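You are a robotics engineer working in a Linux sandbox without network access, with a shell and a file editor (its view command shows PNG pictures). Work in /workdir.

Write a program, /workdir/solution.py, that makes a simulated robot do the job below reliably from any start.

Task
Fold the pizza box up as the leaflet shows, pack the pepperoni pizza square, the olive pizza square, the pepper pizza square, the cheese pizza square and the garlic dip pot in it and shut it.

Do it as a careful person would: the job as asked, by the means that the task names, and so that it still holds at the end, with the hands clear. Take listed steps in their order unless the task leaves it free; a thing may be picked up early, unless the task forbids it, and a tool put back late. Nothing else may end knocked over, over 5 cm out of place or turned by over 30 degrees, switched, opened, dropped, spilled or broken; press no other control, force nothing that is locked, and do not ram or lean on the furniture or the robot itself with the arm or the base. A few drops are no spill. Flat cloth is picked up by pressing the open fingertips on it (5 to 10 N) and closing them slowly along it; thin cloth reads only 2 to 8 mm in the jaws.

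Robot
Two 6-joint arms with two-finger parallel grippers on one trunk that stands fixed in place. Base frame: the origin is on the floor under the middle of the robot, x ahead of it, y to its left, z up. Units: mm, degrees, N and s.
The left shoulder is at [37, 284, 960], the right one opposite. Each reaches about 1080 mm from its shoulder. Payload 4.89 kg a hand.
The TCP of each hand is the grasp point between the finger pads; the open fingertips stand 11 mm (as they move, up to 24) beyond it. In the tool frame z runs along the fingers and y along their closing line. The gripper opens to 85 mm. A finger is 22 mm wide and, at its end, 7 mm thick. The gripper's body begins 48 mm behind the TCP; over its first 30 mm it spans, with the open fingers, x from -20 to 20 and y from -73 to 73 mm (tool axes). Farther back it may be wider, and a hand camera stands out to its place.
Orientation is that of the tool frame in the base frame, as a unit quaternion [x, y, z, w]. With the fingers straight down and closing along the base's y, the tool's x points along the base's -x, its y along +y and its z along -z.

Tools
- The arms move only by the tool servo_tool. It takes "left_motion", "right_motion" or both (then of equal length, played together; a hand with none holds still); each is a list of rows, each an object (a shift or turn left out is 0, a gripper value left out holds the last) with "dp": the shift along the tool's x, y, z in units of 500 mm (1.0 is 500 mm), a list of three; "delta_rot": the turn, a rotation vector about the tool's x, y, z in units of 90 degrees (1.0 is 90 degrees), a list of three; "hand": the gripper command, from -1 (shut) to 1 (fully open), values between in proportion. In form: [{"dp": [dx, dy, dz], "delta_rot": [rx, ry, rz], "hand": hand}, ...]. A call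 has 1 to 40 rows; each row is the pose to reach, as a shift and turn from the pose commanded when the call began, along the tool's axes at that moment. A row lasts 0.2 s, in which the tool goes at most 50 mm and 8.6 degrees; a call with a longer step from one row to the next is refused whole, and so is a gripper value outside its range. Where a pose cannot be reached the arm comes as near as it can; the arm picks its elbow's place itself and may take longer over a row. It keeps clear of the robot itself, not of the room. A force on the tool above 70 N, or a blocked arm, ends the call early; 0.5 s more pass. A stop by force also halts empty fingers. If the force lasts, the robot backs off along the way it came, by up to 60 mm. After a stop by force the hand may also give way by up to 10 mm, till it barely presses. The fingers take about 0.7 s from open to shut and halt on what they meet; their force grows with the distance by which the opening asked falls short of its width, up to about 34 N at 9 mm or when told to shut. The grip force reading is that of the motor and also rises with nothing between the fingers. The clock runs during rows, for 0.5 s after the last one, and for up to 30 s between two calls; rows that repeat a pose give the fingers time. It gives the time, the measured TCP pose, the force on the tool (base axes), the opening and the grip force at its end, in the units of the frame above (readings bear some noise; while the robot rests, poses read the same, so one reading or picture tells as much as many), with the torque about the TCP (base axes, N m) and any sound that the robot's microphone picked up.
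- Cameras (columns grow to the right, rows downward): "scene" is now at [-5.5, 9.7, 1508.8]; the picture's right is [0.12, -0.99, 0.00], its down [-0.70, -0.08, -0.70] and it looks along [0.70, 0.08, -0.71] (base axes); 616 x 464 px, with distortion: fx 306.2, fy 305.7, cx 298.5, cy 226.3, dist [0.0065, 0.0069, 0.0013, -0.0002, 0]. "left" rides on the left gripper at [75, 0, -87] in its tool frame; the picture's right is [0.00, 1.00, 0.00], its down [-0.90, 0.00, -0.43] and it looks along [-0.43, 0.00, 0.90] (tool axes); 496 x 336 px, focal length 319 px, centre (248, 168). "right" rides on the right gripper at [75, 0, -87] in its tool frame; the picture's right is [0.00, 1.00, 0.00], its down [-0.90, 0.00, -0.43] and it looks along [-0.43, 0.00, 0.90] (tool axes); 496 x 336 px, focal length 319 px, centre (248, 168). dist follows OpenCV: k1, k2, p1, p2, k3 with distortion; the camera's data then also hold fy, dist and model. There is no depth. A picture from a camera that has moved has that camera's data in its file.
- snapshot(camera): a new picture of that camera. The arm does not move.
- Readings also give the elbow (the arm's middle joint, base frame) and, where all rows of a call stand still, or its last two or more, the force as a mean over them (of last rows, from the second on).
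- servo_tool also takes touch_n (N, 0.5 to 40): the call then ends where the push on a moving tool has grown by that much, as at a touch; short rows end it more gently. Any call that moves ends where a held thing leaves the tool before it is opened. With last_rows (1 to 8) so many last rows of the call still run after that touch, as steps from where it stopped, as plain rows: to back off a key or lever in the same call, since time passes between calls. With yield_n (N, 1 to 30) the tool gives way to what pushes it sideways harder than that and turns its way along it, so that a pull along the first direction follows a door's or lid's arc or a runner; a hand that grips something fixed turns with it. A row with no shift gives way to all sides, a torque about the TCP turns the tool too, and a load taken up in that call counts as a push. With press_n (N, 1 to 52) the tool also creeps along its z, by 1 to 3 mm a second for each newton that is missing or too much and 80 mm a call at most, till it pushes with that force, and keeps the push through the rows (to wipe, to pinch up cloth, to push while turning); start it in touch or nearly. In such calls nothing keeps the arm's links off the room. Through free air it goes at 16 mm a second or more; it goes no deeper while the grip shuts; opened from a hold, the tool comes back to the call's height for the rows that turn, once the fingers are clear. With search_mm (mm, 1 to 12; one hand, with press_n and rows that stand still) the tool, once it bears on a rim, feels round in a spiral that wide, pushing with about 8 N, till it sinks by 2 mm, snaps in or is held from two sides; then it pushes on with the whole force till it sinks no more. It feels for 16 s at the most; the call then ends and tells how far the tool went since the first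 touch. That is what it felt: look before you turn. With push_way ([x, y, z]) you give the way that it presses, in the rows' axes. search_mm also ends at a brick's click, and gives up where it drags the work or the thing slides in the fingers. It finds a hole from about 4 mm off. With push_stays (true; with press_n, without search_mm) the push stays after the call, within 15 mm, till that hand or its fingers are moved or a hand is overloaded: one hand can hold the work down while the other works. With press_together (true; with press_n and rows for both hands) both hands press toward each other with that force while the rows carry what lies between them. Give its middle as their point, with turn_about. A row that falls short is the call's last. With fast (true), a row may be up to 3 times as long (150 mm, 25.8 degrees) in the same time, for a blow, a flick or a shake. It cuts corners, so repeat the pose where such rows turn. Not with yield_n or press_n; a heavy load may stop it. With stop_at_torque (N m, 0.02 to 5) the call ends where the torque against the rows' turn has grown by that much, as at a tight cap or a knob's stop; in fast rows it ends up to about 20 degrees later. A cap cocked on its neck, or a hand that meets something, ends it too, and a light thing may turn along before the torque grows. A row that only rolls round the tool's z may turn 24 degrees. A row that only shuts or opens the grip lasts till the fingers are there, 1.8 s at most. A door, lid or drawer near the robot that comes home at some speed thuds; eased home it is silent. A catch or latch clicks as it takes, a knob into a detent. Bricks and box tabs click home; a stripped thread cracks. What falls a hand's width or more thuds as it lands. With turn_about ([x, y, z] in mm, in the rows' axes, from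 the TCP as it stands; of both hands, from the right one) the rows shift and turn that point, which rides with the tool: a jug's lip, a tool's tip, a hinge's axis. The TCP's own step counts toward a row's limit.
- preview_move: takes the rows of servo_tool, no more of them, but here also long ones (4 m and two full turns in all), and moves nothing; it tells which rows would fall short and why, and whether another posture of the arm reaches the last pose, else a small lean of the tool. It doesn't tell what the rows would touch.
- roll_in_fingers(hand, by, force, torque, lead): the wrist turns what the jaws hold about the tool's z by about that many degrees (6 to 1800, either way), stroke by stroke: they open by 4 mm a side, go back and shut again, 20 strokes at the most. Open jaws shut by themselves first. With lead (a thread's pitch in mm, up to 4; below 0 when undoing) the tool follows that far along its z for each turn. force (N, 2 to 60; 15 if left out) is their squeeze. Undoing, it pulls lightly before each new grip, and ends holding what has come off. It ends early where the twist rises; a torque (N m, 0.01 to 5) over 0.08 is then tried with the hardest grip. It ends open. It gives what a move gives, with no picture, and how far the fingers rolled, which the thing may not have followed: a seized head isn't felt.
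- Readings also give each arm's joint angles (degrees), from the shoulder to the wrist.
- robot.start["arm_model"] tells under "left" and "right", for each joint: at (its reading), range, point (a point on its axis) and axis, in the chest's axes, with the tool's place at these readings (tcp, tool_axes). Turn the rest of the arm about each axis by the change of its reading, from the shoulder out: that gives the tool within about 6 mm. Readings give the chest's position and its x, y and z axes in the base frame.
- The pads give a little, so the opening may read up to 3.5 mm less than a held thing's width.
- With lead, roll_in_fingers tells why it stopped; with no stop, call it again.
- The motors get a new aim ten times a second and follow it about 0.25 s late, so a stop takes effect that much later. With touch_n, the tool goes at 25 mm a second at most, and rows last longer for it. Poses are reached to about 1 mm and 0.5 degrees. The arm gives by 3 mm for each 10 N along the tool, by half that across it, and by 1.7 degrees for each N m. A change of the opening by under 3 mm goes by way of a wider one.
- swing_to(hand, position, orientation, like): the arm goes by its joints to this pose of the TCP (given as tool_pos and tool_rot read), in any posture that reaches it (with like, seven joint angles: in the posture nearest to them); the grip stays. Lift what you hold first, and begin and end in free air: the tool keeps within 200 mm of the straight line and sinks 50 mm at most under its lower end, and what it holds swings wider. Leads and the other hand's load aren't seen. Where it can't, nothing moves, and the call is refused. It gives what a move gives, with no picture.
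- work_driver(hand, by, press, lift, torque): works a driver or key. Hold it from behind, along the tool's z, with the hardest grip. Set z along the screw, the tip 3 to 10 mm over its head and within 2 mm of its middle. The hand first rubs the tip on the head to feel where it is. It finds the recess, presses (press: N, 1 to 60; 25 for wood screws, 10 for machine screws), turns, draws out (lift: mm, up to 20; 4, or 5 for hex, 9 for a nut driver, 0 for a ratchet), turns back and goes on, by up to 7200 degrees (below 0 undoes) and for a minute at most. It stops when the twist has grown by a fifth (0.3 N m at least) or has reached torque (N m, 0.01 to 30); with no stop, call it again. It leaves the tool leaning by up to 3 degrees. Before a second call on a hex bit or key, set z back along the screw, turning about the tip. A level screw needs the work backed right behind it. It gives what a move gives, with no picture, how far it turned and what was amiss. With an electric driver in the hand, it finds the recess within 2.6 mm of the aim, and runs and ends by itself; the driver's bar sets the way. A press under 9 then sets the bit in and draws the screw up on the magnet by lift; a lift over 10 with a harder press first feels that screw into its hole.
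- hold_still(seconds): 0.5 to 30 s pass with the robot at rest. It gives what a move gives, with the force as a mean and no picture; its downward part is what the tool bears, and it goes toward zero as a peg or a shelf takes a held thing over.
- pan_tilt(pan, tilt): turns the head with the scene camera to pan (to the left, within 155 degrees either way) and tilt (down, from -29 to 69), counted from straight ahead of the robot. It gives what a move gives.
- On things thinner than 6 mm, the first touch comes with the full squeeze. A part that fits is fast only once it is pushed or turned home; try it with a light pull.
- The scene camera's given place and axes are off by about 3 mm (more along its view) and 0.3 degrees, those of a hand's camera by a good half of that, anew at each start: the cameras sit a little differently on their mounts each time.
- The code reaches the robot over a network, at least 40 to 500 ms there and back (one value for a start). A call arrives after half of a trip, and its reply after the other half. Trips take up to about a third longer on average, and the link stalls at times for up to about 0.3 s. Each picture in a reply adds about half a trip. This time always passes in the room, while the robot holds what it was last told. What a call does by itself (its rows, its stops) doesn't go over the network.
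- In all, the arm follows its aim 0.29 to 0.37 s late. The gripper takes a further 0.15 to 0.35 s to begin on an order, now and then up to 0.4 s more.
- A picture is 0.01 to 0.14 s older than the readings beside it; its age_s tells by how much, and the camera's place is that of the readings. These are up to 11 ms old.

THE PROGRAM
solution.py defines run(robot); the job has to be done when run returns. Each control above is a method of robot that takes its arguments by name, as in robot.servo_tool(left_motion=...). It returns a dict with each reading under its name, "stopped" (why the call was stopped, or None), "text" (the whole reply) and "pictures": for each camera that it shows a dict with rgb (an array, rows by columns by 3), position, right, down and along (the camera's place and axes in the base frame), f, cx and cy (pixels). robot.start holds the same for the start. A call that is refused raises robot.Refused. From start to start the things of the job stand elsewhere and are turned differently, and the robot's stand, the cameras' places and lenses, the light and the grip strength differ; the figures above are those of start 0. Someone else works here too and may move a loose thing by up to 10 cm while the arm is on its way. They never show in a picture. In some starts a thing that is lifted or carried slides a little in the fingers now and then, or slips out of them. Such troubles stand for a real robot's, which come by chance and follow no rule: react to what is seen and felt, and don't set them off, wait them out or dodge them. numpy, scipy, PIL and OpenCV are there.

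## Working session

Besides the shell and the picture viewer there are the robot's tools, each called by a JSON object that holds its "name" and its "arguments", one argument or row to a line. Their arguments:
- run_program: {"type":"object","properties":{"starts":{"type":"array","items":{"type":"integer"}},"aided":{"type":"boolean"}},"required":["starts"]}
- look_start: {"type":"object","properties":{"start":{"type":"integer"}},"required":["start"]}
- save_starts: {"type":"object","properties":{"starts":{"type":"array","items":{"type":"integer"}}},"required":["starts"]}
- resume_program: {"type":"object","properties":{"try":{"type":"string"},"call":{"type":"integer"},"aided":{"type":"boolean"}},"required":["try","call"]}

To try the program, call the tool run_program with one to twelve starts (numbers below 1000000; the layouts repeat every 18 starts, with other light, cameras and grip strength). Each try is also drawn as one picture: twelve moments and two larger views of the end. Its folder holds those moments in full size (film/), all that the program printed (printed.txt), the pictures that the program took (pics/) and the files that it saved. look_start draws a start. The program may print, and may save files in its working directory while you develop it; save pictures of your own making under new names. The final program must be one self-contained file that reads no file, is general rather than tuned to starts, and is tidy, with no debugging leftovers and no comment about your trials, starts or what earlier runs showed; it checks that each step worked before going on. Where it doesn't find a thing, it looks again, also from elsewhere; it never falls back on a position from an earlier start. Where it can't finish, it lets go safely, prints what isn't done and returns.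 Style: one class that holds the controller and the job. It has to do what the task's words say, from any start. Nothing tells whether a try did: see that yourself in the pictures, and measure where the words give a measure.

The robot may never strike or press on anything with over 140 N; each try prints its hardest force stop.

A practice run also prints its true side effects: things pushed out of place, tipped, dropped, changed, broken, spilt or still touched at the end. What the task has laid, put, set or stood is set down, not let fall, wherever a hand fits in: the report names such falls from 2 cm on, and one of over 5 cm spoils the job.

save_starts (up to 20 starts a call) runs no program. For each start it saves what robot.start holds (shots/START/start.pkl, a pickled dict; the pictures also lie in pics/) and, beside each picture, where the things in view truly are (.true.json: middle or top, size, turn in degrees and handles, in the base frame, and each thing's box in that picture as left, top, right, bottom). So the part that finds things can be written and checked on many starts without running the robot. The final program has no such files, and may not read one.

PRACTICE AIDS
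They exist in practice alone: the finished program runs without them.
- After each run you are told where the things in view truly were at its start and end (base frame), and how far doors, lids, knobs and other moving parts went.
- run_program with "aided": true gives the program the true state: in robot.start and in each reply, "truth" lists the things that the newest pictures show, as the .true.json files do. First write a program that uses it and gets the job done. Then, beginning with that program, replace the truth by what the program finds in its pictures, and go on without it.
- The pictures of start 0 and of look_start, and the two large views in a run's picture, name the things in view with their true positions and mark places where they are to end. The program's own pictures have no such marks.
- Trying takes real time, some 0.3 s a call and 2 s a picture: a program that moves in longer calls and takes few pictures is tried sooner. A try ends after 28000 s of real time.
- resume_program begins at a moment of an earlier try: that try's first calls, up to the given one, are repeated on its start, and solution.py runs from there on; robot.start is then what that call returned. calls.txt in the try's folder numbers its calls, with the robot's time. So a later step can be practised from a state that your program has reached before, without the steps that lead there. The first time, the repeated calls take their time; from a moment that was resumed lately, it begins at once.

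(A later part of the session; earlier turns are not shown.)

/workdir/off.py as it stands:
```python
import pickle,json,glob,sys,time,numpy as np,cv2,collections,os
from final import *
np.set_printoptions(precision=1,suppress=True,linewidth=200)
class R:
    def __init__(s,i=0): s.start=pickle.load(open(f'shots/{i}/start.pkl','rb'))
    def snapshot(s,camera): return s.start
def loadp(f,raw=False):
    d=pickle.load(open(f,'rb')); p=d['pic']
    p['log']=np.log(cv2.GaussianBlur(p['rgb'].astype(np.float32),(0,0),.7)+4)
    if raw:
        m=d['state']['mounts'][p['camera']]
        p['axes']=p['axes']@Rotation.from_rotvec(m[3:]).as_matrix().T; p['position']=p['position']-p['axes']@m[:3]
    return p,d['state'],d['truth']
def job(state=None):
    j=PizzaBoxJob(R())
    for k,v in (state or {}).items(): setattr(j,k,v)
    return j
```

```bash
cd /workdir; sed -n 850,1240p final.py
```

```text
            """A point (v, z) on the inner wall's outside, for the front wall's angle and the bend after it."""
            return (crease + 48 * panel_way(wall) + 6.8 * panel_way(wall + bend / 2)
                    + distance * panel_way(wall + bend) + 1.5 * panel_way(wall + bend - 90))

        def jaws(point, opening):
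            """The inner finger's pad at a point (v, z)."""
            return self.at((0, point[0] - opening / 2, point[1]), lean(0, 180), opening)

        def behind(wall, bend):
            """Where the inner finger's pad is when the finger's back bears on the inner wall's end."""
            angle, step, back = wall + bend, np.array([12, 6]), np.array([6.5, 0])
            overlap = np.interp(angle, (25, 45, 70, 110, 180), (11, 19, 17, 11, 4))
            point = face(wall, bend, 44.7) - overlap * panel_way(max(angle, 90)) - step
            if angle > 90:
                point += panel_way(angle - 90) * max(0, (step - back) @ panel_way(angle - 90))
            return np.array([point[0], max(point[1], 2.5)])

        bend_at = partial(np.interp, xp=(0, 5, 20, 45, 65, 92), fp=(40, 45, 52, 57, 66, 78))
        self.travel(hand, jaws(behind(0, 20) + (-8, 30), 0))
        self.move(hand, [jaws(behind(0, 20) + step, 0) for step in ((-6, 0), (-2, 0))]
                  + [jaws(behind(0, bend), 0) for bend in (26, 32, 37)]
                  + [jaws(behind(wall, bend_at(wall)), 0) for wall in (0, 2, 5, 9, 14, 20, 26, 32, 38, 45)])
        self.move(hand, [jaws(behind(wall, bend_at(wall)), opening)
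                         for wall, opening in zip(np.linspace(50, 92, 8), np.linspace(0, 36, 8))]
                  + [jaws(behind(93, bend), 38) for bend in (82, 87, 87, 87, 87)])
        self.check(self.force(hand)[2] > 1.8, "the front wall slipped off the finger")
        self.bent.update(front=50, top=14, inner=56)
        for bends in (np.linspace(95, 135, 6), np.linspace(140, 168, 5)):
            points = [face(92, bend, np.interp(bend, (90, 170), (27, 29))) for bend in bends]
            self.move(hand, [jaws(point, point[0] - crease[0] + 1) for point in points])
        middle = crease[0] + 3.4
        self.heard = ""
        self.move(hand, [self.at((0, middle, z), lean(0, 180), opening) for z, opening in ((22, 10), (24, 7), (25, 7), (25, 7))]
                  + [self.at((0, middle, 28), lean(0, 180, -54), 7)], turn=6)
        for newtons in (20, 35, 48):
            self.press(hand, newtons, rows=8)
            if self.heard.count("click") > 1:
                break
        self.move(hand, [self.shifted(hand, opening=opening) for opening in (24, 24, 55, 55, 55)])
        self.rise(hand, 110)
        self.check(self.heard.count("click") > 1, "the tabs did not click into their slots")
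        self.bent.update(front=89, top=83, inner=96)

    def hold_for_lid(self):
        self.hold("right", (-15, 20), lean(30, 180, -22), left=0)

    def raise_back(self):
        """Hook the flap up, take it in the fingers and swing the lid until the back wall stands."""
        self.hold_for_lid()
        hand = "left"
        crease = np.array([self.scoop(hand, np.array([0, 381.5, 0]), -V, -U, 39, 55) - 100.5, 1.5])

        def on_flap(wall, lid, flap, distance):
            """A point (-v, z) of the flap."""
            return crease + 48 * panel_way(wall) + 193 * panel_way(wall + lid) + distance * panel_way(wall + lid + flap)

        def hook(slope, flap, overlap):
            return self.pad_pose(np.zeros(3), -V, -U, *(on_flap(0.55 * slope, 0.45 * slope, flap, 39) - (1, overlap)))

        def grip(wall, lid, flap, opening, aside=0):
            depth, height = on_flap(wall, lid, flap, 19)
            return self.at((0, -depth - aside, height), lean(wall + lid + flap - 90), opening)

        lifting = ((0, 34, 14), (0, 42, 14), (1, 48, 14), (3, 50, 14), (6, 50, 14), (10, 50, 14), (15, 48, 15),
                   (21, 45, 16), (28, 42, 17), (35, 39, 18), (42, 36, 19), (49, 34, 20), (55, 33, 21))
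        self.play({hand: self.rows(hand, [hook(0, 0, -4), hook(0, 25, 14)], step=10) + [hook(*stage) for stage in lifting]})
        self.move(hand, [grip(30, 25, 33, opening, opening / 2) for opening in (36, 22, 8, 0, 0, 0)])
        self.check(self.opening(hand) > 1.5, "the flap is not in the fingers")
        self.move(hand, [grip(wall, 25 - 10 * part, 33 - 33 * part, 0) for wall, part in np.linspace((30, 0), (90, 1), 13)[1:]])
        self.play({hand: [self.shifted(hand)] * 13}, press_n=7, push_way=[0, 0, -1])
        self.move(hand, [grip(wall, 10, max(0, 80 - wall), 0) for wall in np.linspace(91, 56, 8)[1:]]
                  + [grip(56, 10, 24, opening) for opening in (30, 60, 80)])
        self.move(hand, [self.shifted(hand, (0, 20, 60))], step=15)
        self.bent.update(back=31, lid=16, flap=6)
        self.arrange()

    def on_lid(self, tip, tool, opening, sag=0):
        """The pose for a point and axes given in the frame of the lid, held up from where it sags to (sag 1)."""
        wall, slope = 35 - 4 * sag, rot(U, 55 - 8.5 * sag)
        return self.at((0, 101.5 + 48 * cos(wall), 1.5 + 48 * sin(wall)) + slope @ tip, slope @ tool, opening)

    def bend_by_grip(self, pose, angle, rest, opening):
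        """Take a panel in the left fingers, turn it about its crease, let it come back and let go."""
        place, tool, _ = outside = pose(0, 80, 95, 1)
        self.travel("left", (place + 70 * UP, tool, 80), outside)
        self.move("left", [pose(0, 80, 45, 1)])
        self.check(not self.feel("left", pose(0, 80, 0, 1), 4), "the fingers met the lid")
        self.move("left", [pose(0, closing, 0, closing / 80) for closing in (70, 50, 25, 0, 0, 0, 0)])
        self.check(self.opening("left") > 1.5, "the card is not in the fingers")
        self.move("left", [pose(a, 0, 0) for a in np.linspace(0, angle, int(angle / 7.5) + 1)[1:]] + [pose(angle, 0, 0)] * 5)
        self.move("left", [pose(a, 0, 0) for a in np.linspace(angle, rest, 9)[1:]]
                  + [pose(rest, opening, back) for back in (0, 0, 0, 30, 60, 85)])

    def fold_wing(self, su):
        """Turn a wing of the lid in, then pinch it flat against the lid; it springs back just past square."""
        self.hold_for_lid()
        tool = frame(np.array([-su * sin(18), -cos(18), 0]), -UP)

        def gripping(angle, opening, back, sag=0):
            turn = rot(V, -su * angle)
            return self.on_lid(su * 92 * U + turn @ ((su * 21, 153, 0) - back * tool[:, 2]), turn @ tool, opening, sag)

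        def straddling(angle, opening, back=0, sag=0):
            rolled = tool @ rot(UP, -su * angle)
            pad = np.array([su * 68, 152, -1.5 - 11 * sin(angle) - 34 * sag])
            return self.on_lid(pad - rolled[:, 1] * opening / 2 - back * tool[:, 2], rolled, opening, sag)

        if not self.bent["wing", su]:
            self.bend_by_grip(gripping, 130, 70, 30)
            self.bent["wing", su] = 70
        place, tool_outside, _ = outside = straddling(0, 80, 105, 1)
        self.travel("left", (place + 50 * UP, tool_outside, 80), outside)
        self.move("left", [straddling(0, 80, 0, 1)])
        closing = ((44, 80), (44, 66), (44, 54), (40, 44), (34, 35), (27, 26), (18, 17), (8, 10))
        for _ in range(3):
            self.move("left", [straddling(0, 80)] + [straddling(*stage) for stage in closing] + [straddling(0, 6)] * 12)
            pinched = self.opening("left") < 12
            self.move("left", [straddling(0, opening) for opening in (20, 40, 60, 80, 80)])
            if pinched:
                break
        self.move("left", [straddling(0, 80, 0, 0.7), straddling(0, 80, 110, 0.7)], step=25)
        self.rise("left", 300)
        self.check(pinched, "the wing is not pinched flat")
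        self.bent["wing", su] = 98

    def fold_flap(self):
        self.hold_for_lid()

        def gripping(angle, opening, back, sag=0):
            turn = rot(U, angle)
            return self.on_lid(193 * V + turn @ V * (17 + back), turn @ frame(-V, -UP), opening, sag)

        self.bend_by_grip(gripping, 115, 60, 50)
        self.bent["flap"] = 62
        self.release()

    # ------------------------------------------------------------------ packing

    def look_for_food(self, point, half, distance):
        """Look at a spot with the right hand's camera, over the fingers, and tell the food around it."""
        self.travel("right", self.view_pose("right", point + 0.1 * distance * self.axes[:, 1], self.axes @ lean(0, -90), distance))
        return self.find_food(self.picture("right"), point, half)

    def in_the_box(self, food):
        return abs(self.in_box(food.top)[:2]).max() < 100

    def contents(self):
        """Measure the box and tell the food in it."""
        picture = self.locate(right=-90)[1]
        return list(filter(self.in_the_box, self.find_food(picture, self.origin, 130)))

    def in_slot(self, food, name):
        """Whether the food lies in the slot of that name, clear of the other slots and of the lid's wings and flap."""
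        off = abs(self.in_box(food.top)[:2] - SLOTS[name])
        if POT in (food.name, name):
            return food.name == name and off.max() < 30
        return off.max() < 6 and abs(sin(food.heading - heading(self.axes))) < sin(9)

    def seek(self, name):
        """Find a thing outside the box: on the tray, else around it. Failing that, another of its shape will do."""
        middle, (across, along, _) = self.tray[0], self.axes.T
        spots = (middle, (middle + self.origin) / 2, middle + 150 * across, middle - 150 * across, middle - 150 * along,
                 self.origin + 200 * across, self.origin - 160 * across)
        others = []
        for spot in spots:
            seen = [food for food in self.look_for_food(spot, 230, 360) if not self.in_the_box(food)]
            others += [food for food in seen if POT not in (food.name, name)]
            for food in seen:
                if food.name == name:
                    return food
        self.check(others, f"the {name} is not found")
        return others[0]

    def grasp(self, food, slot):
        """Tool axes for taking the food and for setting it down, leaned alike about the line of the jaws."""
        away = food.top - ARM_BASE["right"]
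        first, last = (np.degrees(np.arctan2(-away[0], away[1])), -90) if food.name == POT else (food.heading, 0)
        first = (first + 135) % 180 - 135
        for tilt in range(0, 41, 4):
            put = self.axes @ rot(UP, last) @ lean(tilt, -90, -min(6, tilt / 2) * (slot[0] > 0))
            for take in (rot(UP, first + turn) @ lean(tilt, -90) for turn in (0, 180)):
                ends = [(point + 55 * UP, tool) for point, tool in ((food.top, take), (self.in_base((*slot, 20)), put))]
                if (all(self.span("right", (point - 20 * tool[:, 2], tool)) < REACH for point, tool in ends)
                        and abs(heading(self.wrist("right", *ends[0])[1].T @ take)) < 160):
                    return self.axes.T @ take, self.axes.T @ put, 11 + 9 * sin(tilt)
        self.check(False, f"the {food.name} is out of reach")

    def pick(self, food, slot):
        """Look at the food from close by and take it. Gives the tool axes and fingertip height for its slot."""
        hand, width = "right", 50 if food.name == POT else 52

        def around(lift, opening):
            return self.at((*self.in_box(food.top)[:2], height + lift), take, width)[:2] + (opening,)

        for _ in range(3):
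            take, put, height = self.grasp(food, slot)
            self.travel(hand, around(80, 85))
            near = [seen for seen in self.find_food(self.picture(hand), food.top, 60 if self.in_the_box(food) else 150)
                    if (seen.name == POT) == (food.name == POT) and self.in_the_box(seen) == self.in_the_box(food)]
            self.check(near, f"the {food.name} is gone")
            expected, food = food, min(near, key=lambda seen: np.linalg.norm(seen.top - food.top) - 60 * (seen.name == food.name))
            if np.linalg.norm(food.top - expected.top) < 12:
                break
        take, put, height = self.grasp(food, slot)
        wide = width + (8 if self.in_the_box(food) else 15)
        self.move(hand, [around(55, wide)] + [around(55 if self.in_the_box(food) else 25, wide)] * 2)
        self.check(not self.feel(hand, around(0, wide), 3), "the fingers met something beside the food")
        self.move(hand, [around(0, width - 5)] * 5)
        self.check(abs(self.opening(hand) - width) < 3.5, f"the {food.name} is not in the fingers")
        self.taken_from = self.pose(hand)
        return put, height

    def check_grip(self):
        """Make sure that the food is still in the fingers."""
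        if self.opening("right") < 47.5:
            self.taken_from = None
        self.check(self.taken_from, "the food slipped out of the fingers")

    def set_down(self, place, tool):
        """Lower the food toward a pose of the hand until it bears, and let go of it."""
        hand = "right"
        self.travel(hand, (place + 62 * UP, tool, None), (place + 52 * UP, tool, None))
        self.check_grip()
        bears = self.feel(hand, (place - 8 * UP, tool, None), 2.5)
        self.check_grip()
        self.check(bears and self.pose(hand)[0][2] < place[2] + 12, "the food does not go down into its place")
        self.move(hand, [self.shifted(hand, opening=self.opening(hand) + 8)] * 3)
        self.taken_from = None
        self.move(hand, [self.shifted(hand, lift * UP) for lift in (12, 40, 75)], step=20)
        self.aim[hand] = self.pose(hand)

    def place(self, slot, tool, height):
        """Carry what the right hand holds low over the table and the front wall, and set it down in a slot."""
        hand, start = "right", self.tip("right")[:2]

        def over(spot, lift):
            return self.at((*spot, height - 1 + lift), tool, 51)[:2] + (None,)

        self.move(hand, [self.shifted(hand, lift * UP) for lift in (12, 36)], step=15)
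        self.check_grip()
        if abs(start).max() > 190:
            self.travel(hand, over(start * 150 / abs(start).max(), 36))
            self.check_grip()
        if abs(start).max() > 100:
            self.move(hand, [self.shifted(hand, 26 * UP)])
        origin = self.origin
        self.search_box(self.picture("scene"))
        self.check(np.all(self.origin == origin), "the box has been moved")
        self.set_down(*over(slot, 0)[:2])

    def pack(self, name):
        """Fill the slots up to that of the thing named, and put right what lies askew in the box."""
        due = list(SLOTS)[:list(SLOTS).index(name) + 1]
        self.park("left")
        for _ in range(5):
            inside = self.contents()
            if not self.well_placed(2.5):
                self.arrange()
                self.park("left")
                continue
            free = [slot for slot in due if not any(self.in_slot(food, slot) for food in inside)]
            if not free:
                return
            strays = [(np.linalg.norm(self.in_box(food.top)[:2] - SLOTS[slot]), slot, food) for food in inside for slot in free
                      if (food.name == POT) == (slot == POT) and not any(self.in_slot(food, other) for other in due)]
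            _, slot, food = min(strays, key=lambda stray: stray[0]) if strays else (0, free[0], self.seek(free[0]))
            self.place(SLOTS[slot], *self.pick(food, SLOTS[slot]))
        self.check(False, f"the {name} does not stay in its place")

    # ------------------------------------------------------------------ shutting

    def horn(self, v, z):
        """The right fingers, shut and leaned toward the lid, with the leading corner of their tips at a point."""
        return self.at((0, v - 11 * cos(25), z - 11 * sin(25)), lean(25, -90))

    def behind_lid(self, wall, lid, tilt, opening, distance, gap=0):
        """The left hand's upper finger on the lid's outside, that far from the lid's crease."""
        slope = wall + lid
        across = panel_way(180 - tilt)
        clear = 1.5 + gap + max(0, 6.5 * across @ panel_way(slope + 90))
        point = (-101.5, 1.5) + 48 * panel_way(wall) + distance * panel_way(slope) + clear * panel_way(slope - 90)
        depth, height = point - across * opening / 2
        return self.at((0, -depth, height), lean(-tilt), opening)

    def swing_lid(self):
        """Push the lid over until its wings are inside the sides. The right fingers keep the box from sliding."""
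        self.travel("right", self.horn(-150, 100), self.horn(-130, 39))
        self.travel("left", self.at((0, 330, 290), lean(-30)), self.at((0, 350, 150), lean(-60)))
        self.move("left", [self.behind_lid(33, 18, 60, 0, 50, 35)])
        self.move("right", [self.horn(-104, 39)], step=10)
        stages = np.array([(33, 18, 60, 0, 50, 12), (40, 24, 58, 0, 50, 0), (58, 30, 50, 0, 50, 0), (76, 35, 40, 10, 50, 0),
                           (89, 40, 30, 40, 52, 0), (91, 50, 24, 58, 58, 0), (91, 62, 20, 68, 64, 0), (91, 73, 18, 72, 67, 0)])
        self.bent.update(back=46, lid=38)
        self.move("left", [self.behind_lid(*stage) for stage in refined(stages, 3)])
        self.check(np.linalg.norm(self.force("left")) < 10, "the lid catches on the sides")

    def tuck_flap(self):
        """Push the flap upright with the right fingers and keep it so while the left hand lowers the lid."""
        self.move("right", [self.horn(-128, 42), self.horn(-130, 93), self.horn(-108, 93)], step=20)
        self.move("right", [self.horn(-94, 85), self.horn(-81, 82)], step=4)
        stages = refined(np.array([(0, -81, 82), (5.5, -83, 67), (9.5, -87, 64), (13, -95, 64), (16, -106, 66)]), 4)
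        blocked = self.play({"left": [self.shifted("left", -drop * UP) for drop, _, _ in stages],
                             "right": [self.horn(v, z) for _, v, z in stages]}, touch_n=14)
        self.check(not blocked, "the flap does not go in behind the front wall")

    def shut(self):
        """Swing the lid over, tuck its flap in behind the front wall and press it home."""
        self.arrange()
        self.swing_lid()
        self.tuck_flap()
        self.move("right", [self.horn(-112, 70), self.horn(-112, 100), self.horn(-60, 100)], step=20)
        self.feel("right", self.horn(-60, 48), 12)
        self.check(self.tip("right")[2] < 58, "the lid does not go down")
        self.move("left", [self.shifted("left", lift * UP, 82) for lift in (0, 0, 0, 10, 30, 60, 100)])
        self.rise("right", 110)
        self.robot.hold_still(seconds=3)
        self.feel("right", self.horn(-60, 48), 2)
        shut = self.tip("right")[2] < 60
        self.rise("right", 110)
        self.check(shut, "the lid does not stay shut")

    # ------------------------------------------------------------------ the whole job

    def steps(self):
        """What is to be done, in its order."""
        where = {-1: "near", 1: "far"}
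        steps = [("find the blank and the tray", self.look_round)]
        steps += [(f"fold the {which} side up", self.fold_side) for which in ("first", "second")]
        steps += [(f"fold the {where[su]} {end} ear in", partial(self.fold_ear, su, sv))
                  for su, sv, end in ((-1, 1, "back"), (1, 1, "back"), (1, -1, "front"), (-1, -1, "front"))]
        steps += [("lock the front wall", self.roll_front), ("fold the back wall up", self.raise_back)]
        steps += [(f"fold the lid's {where[su]} wing in", partial(self.fold_wing, su)) for su in (1, -1)]
        steps += [("fold the lid's flap in", self.fold_flap)]
        steps += [(f"pack the {name}", partial(self.pack, name)) for name in SLOTS]
        return steps + [("shut the box", self.shut)]

    def put_back(self):
        """Return the food in the right hand to where it was taken from."""
        if self.taken_from:
            self.rise("right", 76)
            self.set_down(*self.taken_from)

    def back_off(self, hand):
        """Open the fingers a little and draw them back along themselves."""
        if self.tip(hand)[2] < 280:
            opening, back = min(85, self.opening(hand) + 10), -self.aim[hand][1][:, 2] @ self.axes
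            self.move(hand, [self.shifted(hand, distance * back, opening) for distance in (2, 2, 2, 15, 40, 75, 110)])
            self.rise(hand, 130 if hand == "right" else 280)

    def park(self, hand):
        self.travel(hand, self.rest_pose(hand))

    def let_go(self):
        """Set down what is carried, open the fingers and take both hands away from the work."""
        hands = HANDS if self.holder == "right" else HANDS[::-1]
        for stage in [self.put_back] + [partial(move, hand) for hand in hands for move in (self.back_off, self.park)]:
            self.aim = {hand: self.pose(hand) for hand in HANDS}
            try:
                stage()
            except (RuntimeError, self.robot.Refused) as trouble:
                print(f"While letting go: {trouble}.")
        self.holder = self.taken_from = None

    def attempt(self, name, step):
        """Try a step up to three times, letting go and looking again after each failure. Tells whether it worked."""
        for again in range(3):
            try:
                if again and self.box_seen:
                    self.locate(left=90)
                step()
                return True
            except (RuntimeError, self.robot.Refused) as trouble:
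                print(f"Could not {name}: {trouble}.")
                self.let_go()
        return False

    def run(self):
        steps = self.steps()
        while steps and self.attempt(*steps[0]):
            steps.pop(0)
        if steps:
            print("Not done:", "; ".join(name for name, _ in steps))
        else:
            self.park("right")
            self.park("left")
            print("The box is folded, packed and shut.")


def run(robot):
    PizzaBoxJob(robot).run()
```

```bash
cd /workdir; cat dry.py
```

```text
# kinematic dry run: reach, joint 7 and hand-to-hand distance for each layout
from off import *
import final,sys
L=pickle.load(open('layouts.pkl','rb'))
class Dry(PizzaBoxJob):
    def __init__(s,i):
        super().__init__(R(i)); s.now=dict(s.now); l=L[i]; b=l['box']
        s.origin=np.array([*b['centre'][:2],740.]); s.axes=rot(UP,b['yaw']); s.table_edge=l['edge']; s.table_axes=l['axes']
        s.find_tray(s.picture('scene')); s.t=0; s.stat={}; s.step=''; s.robot.hold_still=lambda **k:0
        s.things={n:Food(n,np.array(l['T'][n]['centre'])+8*UP,l['T'][n]['yaw']) for n in SLOTS}
    def check(s,c,t): pass
    def look_round(s): s.locate(left=0,right=0); s.locate(left=90,right=-90)
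    def picture(s,c): return super().picture(c) if not hasattr(s,'t') else None
    def search_box(s,p): return True
    def find_food(s,p,m,half,raised=0): return [] if raised else [f for f in s.things.values() if abs(f.top-m)[:2].max()<half]
    def pick(s,food,slot): s.held=food; return super().pick(food,slot)
    def place(s,slot,*a):
        super().place(slot,*a); s.things[s.held.name]=Food(s.held.name,s.in_base((*slot,22)),heading(s.axes))
    def locate(s,**rolls): s.play({h:s.view_box(h,r) for h,r in rolls.items()}); s.t+=1.5; return [0,0]
    def force(s,h): return np.array([0,0,25. if h==s.holder else 0])
    def feel(s,h,pose,n):
        p=pose[0].copy(); z=s.in_box(p+tip_length(pose[2] or 0)*pose[1][:,2])[2]
        if z<3: p[2]+=3-z
        s.t+=np.linalg.norm(p-s.aim[h][0])/20-.2; s.move(h,[(p,*pose[1:])]); return z<3
    def scoop(s,h,edge,inw,cam,L,a):
        s.travel(h,s.pad_pose(edge,inw,cam,-8,75),s.pad_pose(edge,inw,cam,-8,0)); s.t+=16; return 0
    def engage(s,*a,**k): s.t+=5; return 0
    def send(s,m,o):
        n=len(next(iter(m.values()))); s.t+=.2*n+.75
        for k in range(n):
            for h,rows in m.items():
                p,Rr,w=rows[k]; p0,R0=s.aim[h]
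                assert np.linalg.norm(p-p0)<=50 and np.linalg.norm(turn_between(R0,Rr))<=8.6
                s.aim[h]=(p,Rr); s.now[h+'_tool_pos']=p; s.now[h+'_tool_rot']=Rotation.from_matrix(Rr).as_quat()
                if w is not None: s.now[h+'_width']=w
                sp,z=s.wrist(h,p,Rr); st=s.stat.setdefault(s.step,[0,0,999,999,''])
                f=sys._getframe(1)
                while f.f_code.co_name in('play','move','travel','feel'): f=f.f_back
                if sp>st[0]: st[0]=sp; st[4]=f'{h[0]}:{f.f_code.co_name}:{f.f_lineno}'
                st[1]=max(st[1],abs(heading(z.T@Rr)))
                cam=s.in_box(p+Rr@[100,0,-78])[2]; st[3]=min(st[3],cam)
            pts=[np.array([[0,0,20],[0,0,-30],[0,40,-65],[0,-40,-65],[0,0,-110],[70,0,-95],[0,0,-170],[0,0,-242]])@s.aim[h][1].T+s.aim[h][0] for h in HANDS]
            r=np.array([12,22,25,25,40,30,45,55])
            st[2]=min(st[2],(np.linalg.norm(pts[0][:,None]-pts[1],axis=-1)-r[:,None]-r).min())
        s.now.update(stopped=None,text='')
if __name__=='__main__':
  for i in map(int,sys.argv[1:]) if sys.argv[1:] else range(18):
    j=Dry(i); out=[]
    for k,(name,f) in enumerate(j.steps()):
        j.step=k; f()
        if k in(2,9): out.append(f'{j.origin[:2]} {heading(j.axes):.0f}')
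    print(i,*out,'t=%.0f'%j.t,*[f'\n    {k}: span {v[0]:.0f} {v[4]} j7 {v[1]:.0f} gap {v[2]:.0f} cam {v[3]:.0f}' for k,v in j.stat.items() if v[0]>805 or v[1]>170 or v[2]<10 or v[3]<32])
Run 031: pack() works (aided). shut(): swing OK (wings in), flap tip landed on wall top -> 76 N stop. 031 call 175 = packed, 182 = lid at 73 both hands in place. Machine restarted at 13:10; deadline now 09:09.
Run 033: tuck() WORKS (horn to -85, left press_n 18, horn eases back); lid stays shut (L 94, BW 87.5). Whole aided pipeline OK, ~490 sim s (~20 real min). "simulator could not run" -> just retry.
Plan: drag blank (2 hands) to 118 mm from table edge (near side overhangs), yaw=table yaw, 35 mm from tray; after step 7 relocate by gripping front wall if far wing out of reach. j7 limit: camera may not point along arm plane outward (+-5 deg).
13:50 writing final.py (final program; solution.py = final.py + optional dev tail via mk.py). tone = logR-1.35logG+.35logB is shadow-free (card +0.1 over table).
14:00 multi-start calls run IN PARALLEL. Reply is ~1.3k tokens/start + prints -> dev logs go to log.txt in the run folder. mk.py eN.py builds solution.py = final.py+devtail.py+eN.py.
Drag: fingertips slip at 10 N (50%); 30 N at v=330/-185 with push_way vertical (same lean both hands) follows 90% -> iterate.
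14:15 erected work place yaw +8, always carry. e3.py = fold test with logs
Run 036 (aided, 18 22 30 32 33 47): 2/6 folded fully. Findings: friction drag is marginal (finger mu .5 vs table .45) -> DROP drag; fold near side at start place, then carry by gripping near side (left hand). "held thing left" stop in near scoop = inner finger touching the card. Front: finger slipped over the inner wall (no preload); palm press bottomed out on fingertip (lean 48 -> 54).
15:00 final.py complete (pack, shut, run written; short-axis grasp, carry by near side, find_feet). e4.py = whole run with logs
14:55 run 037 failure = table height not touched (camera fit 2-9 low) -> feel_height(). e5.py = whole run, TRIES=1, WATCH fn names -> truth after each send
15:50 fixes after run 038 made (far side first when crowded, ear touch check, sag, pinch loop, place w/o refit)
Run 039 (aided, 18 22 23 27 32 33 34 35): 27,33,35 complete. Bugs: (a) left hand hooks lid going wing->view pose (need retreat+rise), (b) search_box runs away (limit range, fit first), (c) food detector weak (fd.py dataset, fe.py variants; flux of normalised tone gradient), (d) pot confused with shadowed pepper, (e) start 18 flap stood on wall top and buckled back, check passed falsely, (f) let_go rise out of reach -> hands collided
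```

```bash
cd /workdir; ls runs | tail -12; for d in runs/039_*; do echo $d; grep -n "scoop:" $d/log.txt | awk '{print $3,$4,$5,$6,$7,$8,$9,$10,$11,$12,$13,$14,$15,$16,$17,$18}' | head -30; done 2>/dev/null | cut -c1-130 | head -90
```

```text
038_start33
038_start35
038_start38
038_start46
039_start18
039_start22
039_start23
039_start27
039_start32
039_start33
039_start34
039_start35
runs/039_start18
scoop:758 l tip[-106.5 -11.4 28. ] e[-2.2 0.9 1.2] F[-16.1 0.2 3. ] w52 g8 j-67
scoop:761 l tip[-128.1 -13.8 23.7] e[ 4. -1.5 1.2] F[ 0.5 -0.3 -0.5] w50 g0 j-65
scoop:758 l tip[106.7 29. 31.2] e[1.8 0.3 1.2] F[12.8 -1.3 3.4] w52 g7 j-86 oF[-6.1 0.5
scoop:761 l tip[128.7 26.8 24. ] e[-3.8 -1.8 -1.7] F[ 1.6 0.2 -0.3] w50 g0 j-86
scoop:758 r tip[ -1. -142.6 46.3] e[-0.3 0.7 6.6] F[-3.2 -8.9 14.6] w52 g6 j-154 oF[-0.4
scoop:761 r tip[ -2.4 -188.1 34.1] e[-1.6 2.8 -1.3] F[0.2 0.9 0. ] w50 g0 j-158
scoop:758 l tip[ 0.9 338.2 33. ] e[0.3 1.6 3.6] F[1.2 9.9 8.3] w52 g7 j-24
scoop:761 l tip[ 1.1 368. 23.9] e[ 0.6 -2.9 -1.2] F[ 0.6 -0.8 0.3] w50 g0
runs/039_start22
scoop:758 l tip[-105.5 -11.6 28.4] e[-1.9 0.7 0.4] F[-13.8 1.9 0.8] w53 g7 j-88 oF[ 4.3
scoop:761 l tip[-127.7 -12.5 24. ] e[ 3.7 -0.1 0.4] F[-0.6 -1.1 -0.8] w51 g0 j-88
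scoop:758 l tip[106.2 29.5 31.4] e[ 1.9 -0.1 1.1] F[10.8 0.7 1.6] w53 g5 j-127 oF[-3.8
scoop:761 l tip[130. 28.7 24.9] e[-2. -0.8 -0.9] F[ 0.1 -0.3 -0.4] w50 g0 j-126 oF[-4.
scoop:758 r tip[ -1. -142.5 45.8] e[0.6 0.7 5.9] F[ 0.3 -9.1 12.6] w53 g6 j-98
scoop:761 r tip[ -0.2 -189.2 34.5] e[ 1.4 1.6 -0.9] F[-0.8 0.2 0.1] w50 g0 j-98
scoop:758 l tip[ -1.3 338.3 34.2] e[-0.5 0.4 3.3] F[-3.6 9.8 7.6] w52 g7 j-60 oF[
scoop:761 l tip[ 0.8 367.1 26.4] e[ 1.6 -4.9 -0.1] F[-0.2 0.5 -0.5] w50 g0 j-61
runs/039_start23
scoop:758 l tip[-106.4 -11. 28.3] e[-2.4 1.3 0.7] F[-14.2 0.7 3.1] w52 g8 j-148 oF[ 4.7
scoop:761 l tip[-130. -10.9 24.7] e[1.8 1.4 1.5] F[-0.9 0.8 0. ] w50 g0 j-150 oF[
scoop:758 l tip[105.8 30.7 30.4] e[1.5 0.5 0.5] F[13.1 2.8 3.9] w52 g8 j-127 oF[-5.4 -2.8
scoop:761 l tip[129. 29.2 24.2] e[-2.9 -0.8 -1.3] F[ 0.3 -0.1 -0.3] w50 g0 j-126 oF[-5.9
scoop:758 r tip[ -0.9 -143. 46. ] e[0.3 1. 6.8] F[ 0. -8.6 13.2] w52 g6
scoop:761 r tip[ -2.7 -188.5 35.1] e[-1.5 3. 0.1] F[ 0.1 -0. -1.1] w50 g0 j-98
scoop:758 l tip[ -0.6 340.5 33.2] e[0.1 1.8 2.7] F[ 1.4 10.5 6.8] w51 g6 j-60
scoop:761 l tip[ 0.9 370.5 25.6] e[ 1.6 -2.5 -0.6] F[-0.8 0.1 0.1] w50 g0 j-61
runs/039_start27
scoop:758 l tip[106.1 29.3 31.4] e[1.4 0.3 1.3] F[12.8 0.4 2.5] w52 g6 j-58 oF[-11. 0.6
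scoop:761 l tip[128.6 28.5 25. ] e[-3.9 -0.5 -0.7] F[0.5 0.3 0.4] w50 g0 j-59 oF[-10.
scoop:758 l tip[-114.7 -11.8 2.5] e[-11.7 0.6 -23.3] F[-4.4 0.2 -0.8] w50 g2 j-83 oF[ 4.
scoop:758 l tip[-106.6 -11.8 26.2] e[-4.1 0.8 0.1] F[-15.3 3.7 1.8] w52 g8 j-83 oF[ 4.5
scoop:761 l tip[-128.8 -12.7 23.3] e[ 1.6 -0.2 1.6] F[-0.3 -0.6 0.3] w49 g0 j-82 oF[
scoop:758 r tip[ 1.1 -142.7 46. ] e[0.3 0.3 6.4] F[-0.3 -9.5 12.4] w52 g6 j-151
scoop:761 r tip[ 1.1 -187.7 36.4] e[0.3 3. 1. ] F[0.9 0.2 0.2] w50 g0 j-154
scoop:758 l tip[ 1. 338.9 33.8] e[0.4 1. 3.9] F[ 1.1 10.2 7.5] w52 g7 j-27
scoop:761 l tip[ -0.2 369. 24.4] e[-0.8 -3.1 -1.1] F[-0.9 -0.4 0.5] w50 g0 j-30 oF[-3.5
runs/039_start32
scoop:758 l tip[105.7 29.1 31. ] e[2.4 0.1 0.4] F[11.6 -1.5 2. ] w52 g6 j-48
scoop:761 l tip[127.1 27. 25.5] e[-4. -2.1 -0.8] F[ 0.9 -0.4 -0.4] w50 g0 j-49 oF[-7.3
scoop:758 l tip[-114.8 -12.2 3. ] e[-12.1 0.9 -23.4] F[-3.4 0.4 -1.1] w50 g2 j-72 oF[
scoop:758 l tip[-106.7 -12.5 26.8] e[-4.5 0.7 0.1] F[-14. 3.6 3. ] w52 g8 j-72 oF[
scoop:761 l tip[-129.3 -13.6 21.9] e[ 0.7 -0.3 -0.4] F[ 0.5 -0. -0.5] w49 g0 j-70
scoop:758 r tip[ 0.5 -142.7 46.8] e[0.3 1.2 6.9] F[ 1.3 -8.2 11.6] w52 g6 j-161
scoop:761 r tip[ -0. -188.6 35.6] e[-0.2 3. 0. ] F[-0.1 -0.5 -0.4] w50 g0 j-165
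scoop:758 l tip[ 1. 337.7 34.1] e[0. 0.6 4.6] F[-3. 10.9 8.3] w52 g7 j-15 oF[-2.1
scoop:761 l tip[ 1.4 367. 24.6] e[ 0.4 -4.3 -0.6] F[-0.5 0.4 0.4] w50 g0 j-18
runs/039_start33
scoop:758 l tip[105.9 29.2 30.9] e[2.2 0.5 0.4] F[12. 2. 2.2] w52 g7 j-76 oF[-8.3 -0.2
scoop:761 l tip[128.6 27.9 24.7] e[-2.9 -0.7 -1.4] F[-0. -0.4 0.6] w50 g0 j-77 oF[-8.7 -1.1
scoop:758 l tip[-114.9 -11.9 2.3] e[-12.3 1.1 -23.8] F[-1.9 0.2 -1.2] w51 g0 j-89 oF[ 4.9
scoop:758 l tip[-105.9 -12.8 26.6] e[-3.6 0.2 0. ] F[-13.1 3. 1.6] w53 g8 j-89 oF[
scoop:761 l tip[-128.9 -14. 22.9] e[ 1.2 -0.9 0.8] F[-0.5 -1. -0.2] w50 g0 j-89 oF[
scoop:758 r tip[ 1.4 -141.8 45.4] e[0.3 1.6 5.6] F[-2.8 -7.4 11.7] w52 g6 j-146 oF[-0.5
scoop:761 r tip[ 1.9 -189.5 36.3] e[0.7 1.5 0.9] F[ 1.1 -0.7 -0.3] w50 g0 j-150
scoop:758 l tip[ 1.7 338.7 33.5] e[0.3 1.2 3.6] F[1.2 9.4 7.5] w53 g6 j-32 oF[-1.7
scoop:761 l tip[ 0.7 369.2 25.6] e[-0.7 -2.5 0.1] F[-0.5 -1. 0.1] w50 g0 j-34 oF[-2.
runs/039_start34
scoop:758 l tip[106.8 29.9 31.1] e[ 1.8 -0.1 1.6] F[12.6 -1. 3. ] w52 g7 j-68
scoop:761 l tip[129.1 28.9 24.3] e[-3.7 -1.1 -0.8] F[-1.1 0. -0.3] w50 g0 j-68 oF[-8.3 -0.3
scoop:758 l tip[-113.1 -11.2 2.7] e[-10. 0.6 -23.4] F[-0.4 -0.7 0.8] w54 g0 j-83 oF[ 3.3
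scoop:758 l tip[-103.5 -11.4 25.8] e[-0.9 0.3 0.4] F[-0.3 0.2 0.2] w50 g0 j-83 oF[ 2.7
scoop:761 l tip[-133.1 -11.7 22.5] e[-2. -0.1 0.9] F[-0.1 0.1 -0.5] w50 g0 j-82 oF[ 3.8
scoop:758 l tip[-111.8 -11.7 2.9] e[-11. 0.2 -23.2] F[-0.5 0.5 0.3] w54 g0 j-83 oF[ 6.9
scoop:758 l tip[-106.5 -12.2 24.3] e[-5.9 -0.3 -1.5] F[-12.3 0.7 0.6] w52 g7 j-83 oF[ 6.6
scoop:761 l tip[-129. -11.5 21.7] e[-0.6 0.4 0.3] F[-0.5 -0.5 -0.3] w50 g0 j-82 oF[ 6.3
scoop:758 l tip[-101.1 -11.3 27.9] e[-0.2 0.4 1.7] F[-8.9 2.8 0.3] w52 g4 j-83 oF[ 2.8
scoop:761 l tip[-126.4 -12.1 24.5] e[ 2.5 -0.2 2.5] F[-0.2 -0. 0.3] w50 g0 j-83 oF[
scoop:758 r tip[ 1.5 -142.6 46.1] e[0.2 0.2 6.3] F[ 0.4 -7.6 11.3] w52 g6 j-152
scoop:761 r tip[ -0.2 -188.2 36.1] e[-1.5 2.3 0.6] F[ 0. -0.6 1.1] w50 g0 j-156
scoop:758 l tip[ 0.2 337.8 33.8] e[0.1 1.1 3.8] F[-3.4 10.7 7.5] w52 g7 j-25 oF[-2.1
scoop:761 l tip[ -0. 367. 26.1] e[-0.1 -3.8 0.5] F[-0. 0.7 -1. ] w50 g0 j-27
runs/039_start35
scoop:758 l tip[-105.6 -12.3 28. ] e[-1.5 0.9 0.6] F[-16.5 4.9 3.2] w53 g9 j-96 oF[
scoop:761 l tip[-128.5 -14.1 24.9] e[ 3.3 -1. 1.9] F[ 0.1 -0.6 0.7] w50 g0 j-96
scoop:758 l tip[104.3 29.1 31.7] e[0.1 1.1 2.2] F[12.8 1. 3.2] w52 g7 j-89 oF[-7.8 -1.2
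scoop:761 l tip[127.2 28. 24.4] e[-4.8 0. -0.9] F[-0.5 -0.3 0.1] w50 g0 j-89 oF[-8.4 -1.8
scoop:758 r tip[ 1. -142.9 46.3] e[0.2 0.1 6.7] F[-1.1 -8.2 12.2] w51 g6 j-153 oF[-2.2
scoop:761 r tip[ -1.2 -187.6 36.7] e[-1.9 3.1 1.3] F[-1. -0.3 0.5] w50 g0 j-156 oF[-3.6
scoop:758 l tip[ -0. 338.3 33.7] e[0. 1.2 3.3] F[ 0.1 10.9 7.9] w52 g6 j-25
scoop:761 l tip[ -2. 365.7 24.6] e[-1.9 -5.5 -1.5] F[-0.3 0.6 -0.4] w50 g0 j-28 oF[-3.4
```

```bash
cd /workdir; grep -n -A22 "^STEP 2 " runs/039_start34/log.txt | cut -c1-200 | head -5; awk '/^STEP 2 /,/^STEP 3 /' runs/039_start34/log.txt | cut -c1-190 | sed -n 14,60p
```

```text
33:STEP 2 fold the second side up call 32
34-#33 70s rise:286 r tip[-19.8 -14.3 100.1] e[ -3.1  -1.6 -12.3] F[ 0.5 -0.  -0.4] w0 g28 j-82 oF[ 0.6 -0.3  0.4] 
35-#34 74s arrange:687 r tip[-555.8 -457.3  342.6] e[3.3 0.1 3.6] F[-0.8 -0.8  0.1] w85 g0 j-18 
36-#35 77s locate:513 l tip[ -1.6 313.3 201. ] e[-1.6 -3.7  0.6] F[ 0.2  0.2 -0.2] w85 g0 j-86 
37-   FIT sl  q=19.4 [822.8 220.2 740.4] 23.5 err[-0.5 -0.7  0.4 -0.5] RBE=-8 RS=82
#47 101s hold:707 l tip[  1.2 317.1 200.3] e[ 1.2  0.2 -0.1] F[-0.5  0.1 -0.5] w85 g0 j-112 
#48 106s hold:708 r tip[-22.7 -56.2  59.2] e[-4.7 -1.1 -0.7] F[-0.3 -0.4 -0.3] w0 g30 j-62 
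#49 110s hold:710 r tip[-17.  -55.4   8.3] e[ 1.  -0.3 16.4] F[-0.4  1.   1. ] w0 g27 j-62 oF[-0.3 -0.3 -0.5] TOUCH
#50 112s press:281 r tip[-17.3 -55.5   8. ] e[ 0.5  0.8 -0.3] F[-4.  -0.1 31.5] w0 g26 j-62 oF[ 0.1  0.3 -0.6] 
#51 114s locate:513 l tip[  0.1 316.7 199.3] e[ 0.1 -0.2 -1.1] F[ 0.1 -0.5  0.3] w85 g0 j-112 oF[-4.4 -0.5 31.9] 
   FIT sl  q=7.1 [742.7 226.3 740.4] 0.2 err[-0.3 -0.7  0.4  0.2] RFE=-8 RS=82
#54 119s engage:736 l tip[-130.5  -10.9   28.4] e[-2.8  1.1 -1.8] F[0.1 0.4 1. ] w50 g0 j-83 oF[-3.7 -0.6 32.3] 
#55 122s engage:739 l tip[-127.8  -11.5    0.4] e[-0.2  0.5  6.2] F[-0.2  0.  -0.6] w50 g0 j-83 oF[-3.6  0.1 32.6] TOUCH
#56 125s press:281 l tip[-115.2  -11.2    0.4] e[ 7.9  0.2 -1.1] F[-14.5   4.    4.1] w51 g10 j-83 oF[ 1.3 -1.2 31.3] 
#57 127s scoop:758 l tip[-113.1  -11.2    2.7] e[-10.    0.6 -23.4] F[-0.4 -0.7  0.8] w54 g0 j-83 oF[ 3.3 -0.8 29.5] stopped in row 7 (left hand): the held thing left the tool; the commanded
#58 130s scoop:758 l tip[-103.5  -11.4   25.8] e[-0.9  0.3  0.4] F[-0.3  0.2  0.2] w50 g0 j-83 oF[ 2.7 -0.9 30.9] 
#59 131s scoop:761 l tip[-133.1  -11.7   22.5] e[-2.  -0.1  0.9] F[-0.1  0.1 -0.5] w50 g0 j-82 oF[ 3.8 -1.1 31. ] 
#60 132s engage:738 l tip[-123.9  -11.4    9. ] e[-0.1  0.7 -0.1] F[-1.3  0.1  0.4] w50 g0 j-82 oF[ 2.7 -1.8 31.3] 
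#61 134s engage:739 l tip[-123.   -12.5    0.3] e[ 0.8 -0.5  6.2] F[1.3 0.1 0.3] w50 g0 j-82 oF[ 3.3 -0.5 30. ] TOUCH
#62 137s press:281 l tip[-112.9  -11.6    0.7] e[ 5.7  0.9 -0.7] F[-16.9   1.8   4.1] w52 g9 j-83 oF[ 5.2 -0.8 29.3] 
#63 139s scoop:758 l tip[-111.8  -11.7    2.9] e[-11.    0.2 -23.2] F[-0.5  0.5  0.3] w54 g0 j-83 oF[ 6.9 -0.5 29.9] stopped in row 7 (left hand): the held thing left the tool; the commanded
#64 142s scoop:758 l tip[-106.5  -12.2   24.3] e[-5.9 -0.3 -1.5] F[-12.3   0.7   0.6] w52 g7 j-83 oF[ 6.6 -0.9 30.3] 
#65 143s scoop:761 l tip[-129.   -11.5   21.7] e[-0.6  0.4  0.3] F[-0.5 -0.5 -0.3] w50 g0 j-82 oF[ 6.3  0.1 30.4] 
#66 145s engage:738 l tip[-122.5  -12.5    8.8] e[-0.7 -0.7 -0.4] F[-0.2  0.9  0.1] w50 g0 j-82 oF[ 5.3 -0.1 30.9] 
#67 146s engage:739 l tip[-121.6  -12.6    1. ] e[ 0.2 -0.8  6.8] F[-0.6  0.2 -0.5] w50 g0 j-82 oF[ 5.2 -0.  30.2] TOUCH
#68 149s press:281 l tip[-112.   -12.7    0.8] e[ 4.8 -0.  -0.6] F[-12.2   1.3   1.8] w51 g6 j-83 oF[ 7.1 -0.4 29.7] 
#69 154s fold_side:791 l tip[-35.6 -13.6  20. ] e[ 1.7 -0.6  0.6] F[-0.5 -0.2  0.2] w50 g0 j-83 oF[ 6.2 -0.4 31.5] 
#70 158s fold_side:794 l tip[-37.1 -11.5  24.1] e[ 1.  -0.  -0.3] F[-0.  -0.7 -0.1] w50 g0 j-83 oF[ 5.5 -0.5 29.8] 
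#71 160s fold_side:798 l tip[-85.2 -11.3  91.4] e[ 1.1  0.2 -0.1] F[ 0.1 -0.6  0. ] w50 g0 j-83 oF[ 5.7  0.1 30. ] 
   FAILED the side slipped off the finger call 71
Could not fold the second side up: the side slipped off the finger.
#72 162s let_go:1168 l tip[-92.5 -10.7 163.6] e[-1.2  0.6  0.5] F[0.6 1.2 0.3] w60 g0 j-83 oF[ 4.8 -0.9 30. ] 
#73 164s rise:286 l tip[-92.4 -11.5 199.8] e[-0.5 -0.5  0. ] F[-0.7  0.7 -0.3] w60 g0 j-83 oF[ 4.8 -0.6 30.6] 
#74 168s let_go:1170 l tip[-251.1  193.4  340.3] e[ 0.8 -1.4  1.3] F[ 1.4 -0.3  0.9] w85 g0 j-18 oF[ 4.9 -1.7 31.1] 
#75 170s let_go:1168 r tip[-20.  -94.4  49.6] e[ -4.    1.  -16.1] F[0.  0.  0.2] w9 g0 j-65 oF[ 0.3  0.8 -0.1] 
#76 172s rise:286 r tip[-15.8 -91.9 197.9] e[ 4.2  2.5 -2.1] F[-0.1 -0.2  0.6] w9 g0 j-65 oF[-0.2 -0.4  0. ] 
#77 176s let_go:1170 r tip[-256.9 -646.5  340.8] e[-1.6 -1.3  1.8] F[-1.3 -0.8 -0.1] w85 g0 j-19 oF[ 0.5  0.4 -0.2] 
#78 181s locate:513 l tip[  0.7 318.2 202.1] e[0.7 1.2 1.7] F[-0.1  0.3 -0.3] w85 g0 j-111 
   FIT sl  q=8.1 [747.2 219.9 740.4] -0.9 err[-0.8 -0.2  0.4  0.1] LS=9 RBE=-8 RS=82
#81 183s arrange:687 r tip[-247.5 -643.9  339.9] e[-0.3 -0.1  0.9] F[ 0.9 -0.3  0.4] w85 g0 j-18 
#82 185s locate:513 l tip[ -0.4 317.2 201.1] e[-0.4  0.3  0.7] F[ 0.8 -0.1 -1.3] w85 g0 j-112 
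   FIT sl  q=7.8 [747.3 219.8 740.4] -0.9 err[-0.7 -0.2  0.4  0.1] LS=9 RBE=-8 RS=82
#85 187s hold:707 l tip[  0.4 316.3 200.6] e[ 0.4 -0.6  0.2] F[ 0.   0.  -0.3] w85 g0 j-111 
#86 192s hold:708 r tip[-16.7 -56.   60.6] e[ 1.2 -1.   0.7] F[-0.1 -0.1 -0.4] w0 g30 j-61 
#87 196s hold:710 r tip[-18.9 -55.2   8.4] e[-1.1 -0.1 16.5] F[-0.3 -0.4  0.2] w0 g27 j-61 oF[-0.5 -0.2 -0.4] TOUCH
#88 199s press:281 r tip[-19.2 -55.3   7.9] e[ 0.6  0.4 -0.7] F[-4.1 -0.3 30.6] w0 g27 j-61 oF[ 0.1  0.1 -0.9] 
#89 201s locate:513 l tip[  0.3 317.  200.4] e[0.3 0.1 0. ] F[-0.3  0.5 -0.3] w85 g0 j-111 oF[-4.1  0.8 30.9] 
   FIT sl  q=6.6 [747.8 219.8 740.4] -0.8 err[-0.2 -0.2  0.4  0.2] LS=9 RFE=-8 RS=82
#92 206s engage:736 l tip[-125.5  -11.2   28.1] e[ 2.1  0.8 -2.1] F[ 1.3 -0.4 -0.1] w50 g0 j-83 oF[-4.4  0.1 30. ] 
#93 208s engage:739 l tip[-128.9  -12.     0.9] e[-1.4 -0.   6.7] F[0.4 0.8 0. ] w50 g0 j-83 oF[-3.2  0.4 31.2] TOUCH
#94 211s press:281 l tip[-113.3  -11.3    0.6] e[11.   0.8 -0.9] F[-14.8   3.7   2.5] w52 g8 j-83 oF[ 2.3 -0.8 30.8] 
#95 215s scoop:758 l tip[-101.1  -11.3   27.9] e[-0.2  0.4  1.7] F[-8.9  2.8  0.3] w52 g4 j-83 oF[ 2.8 -1.3 29.9] 
```

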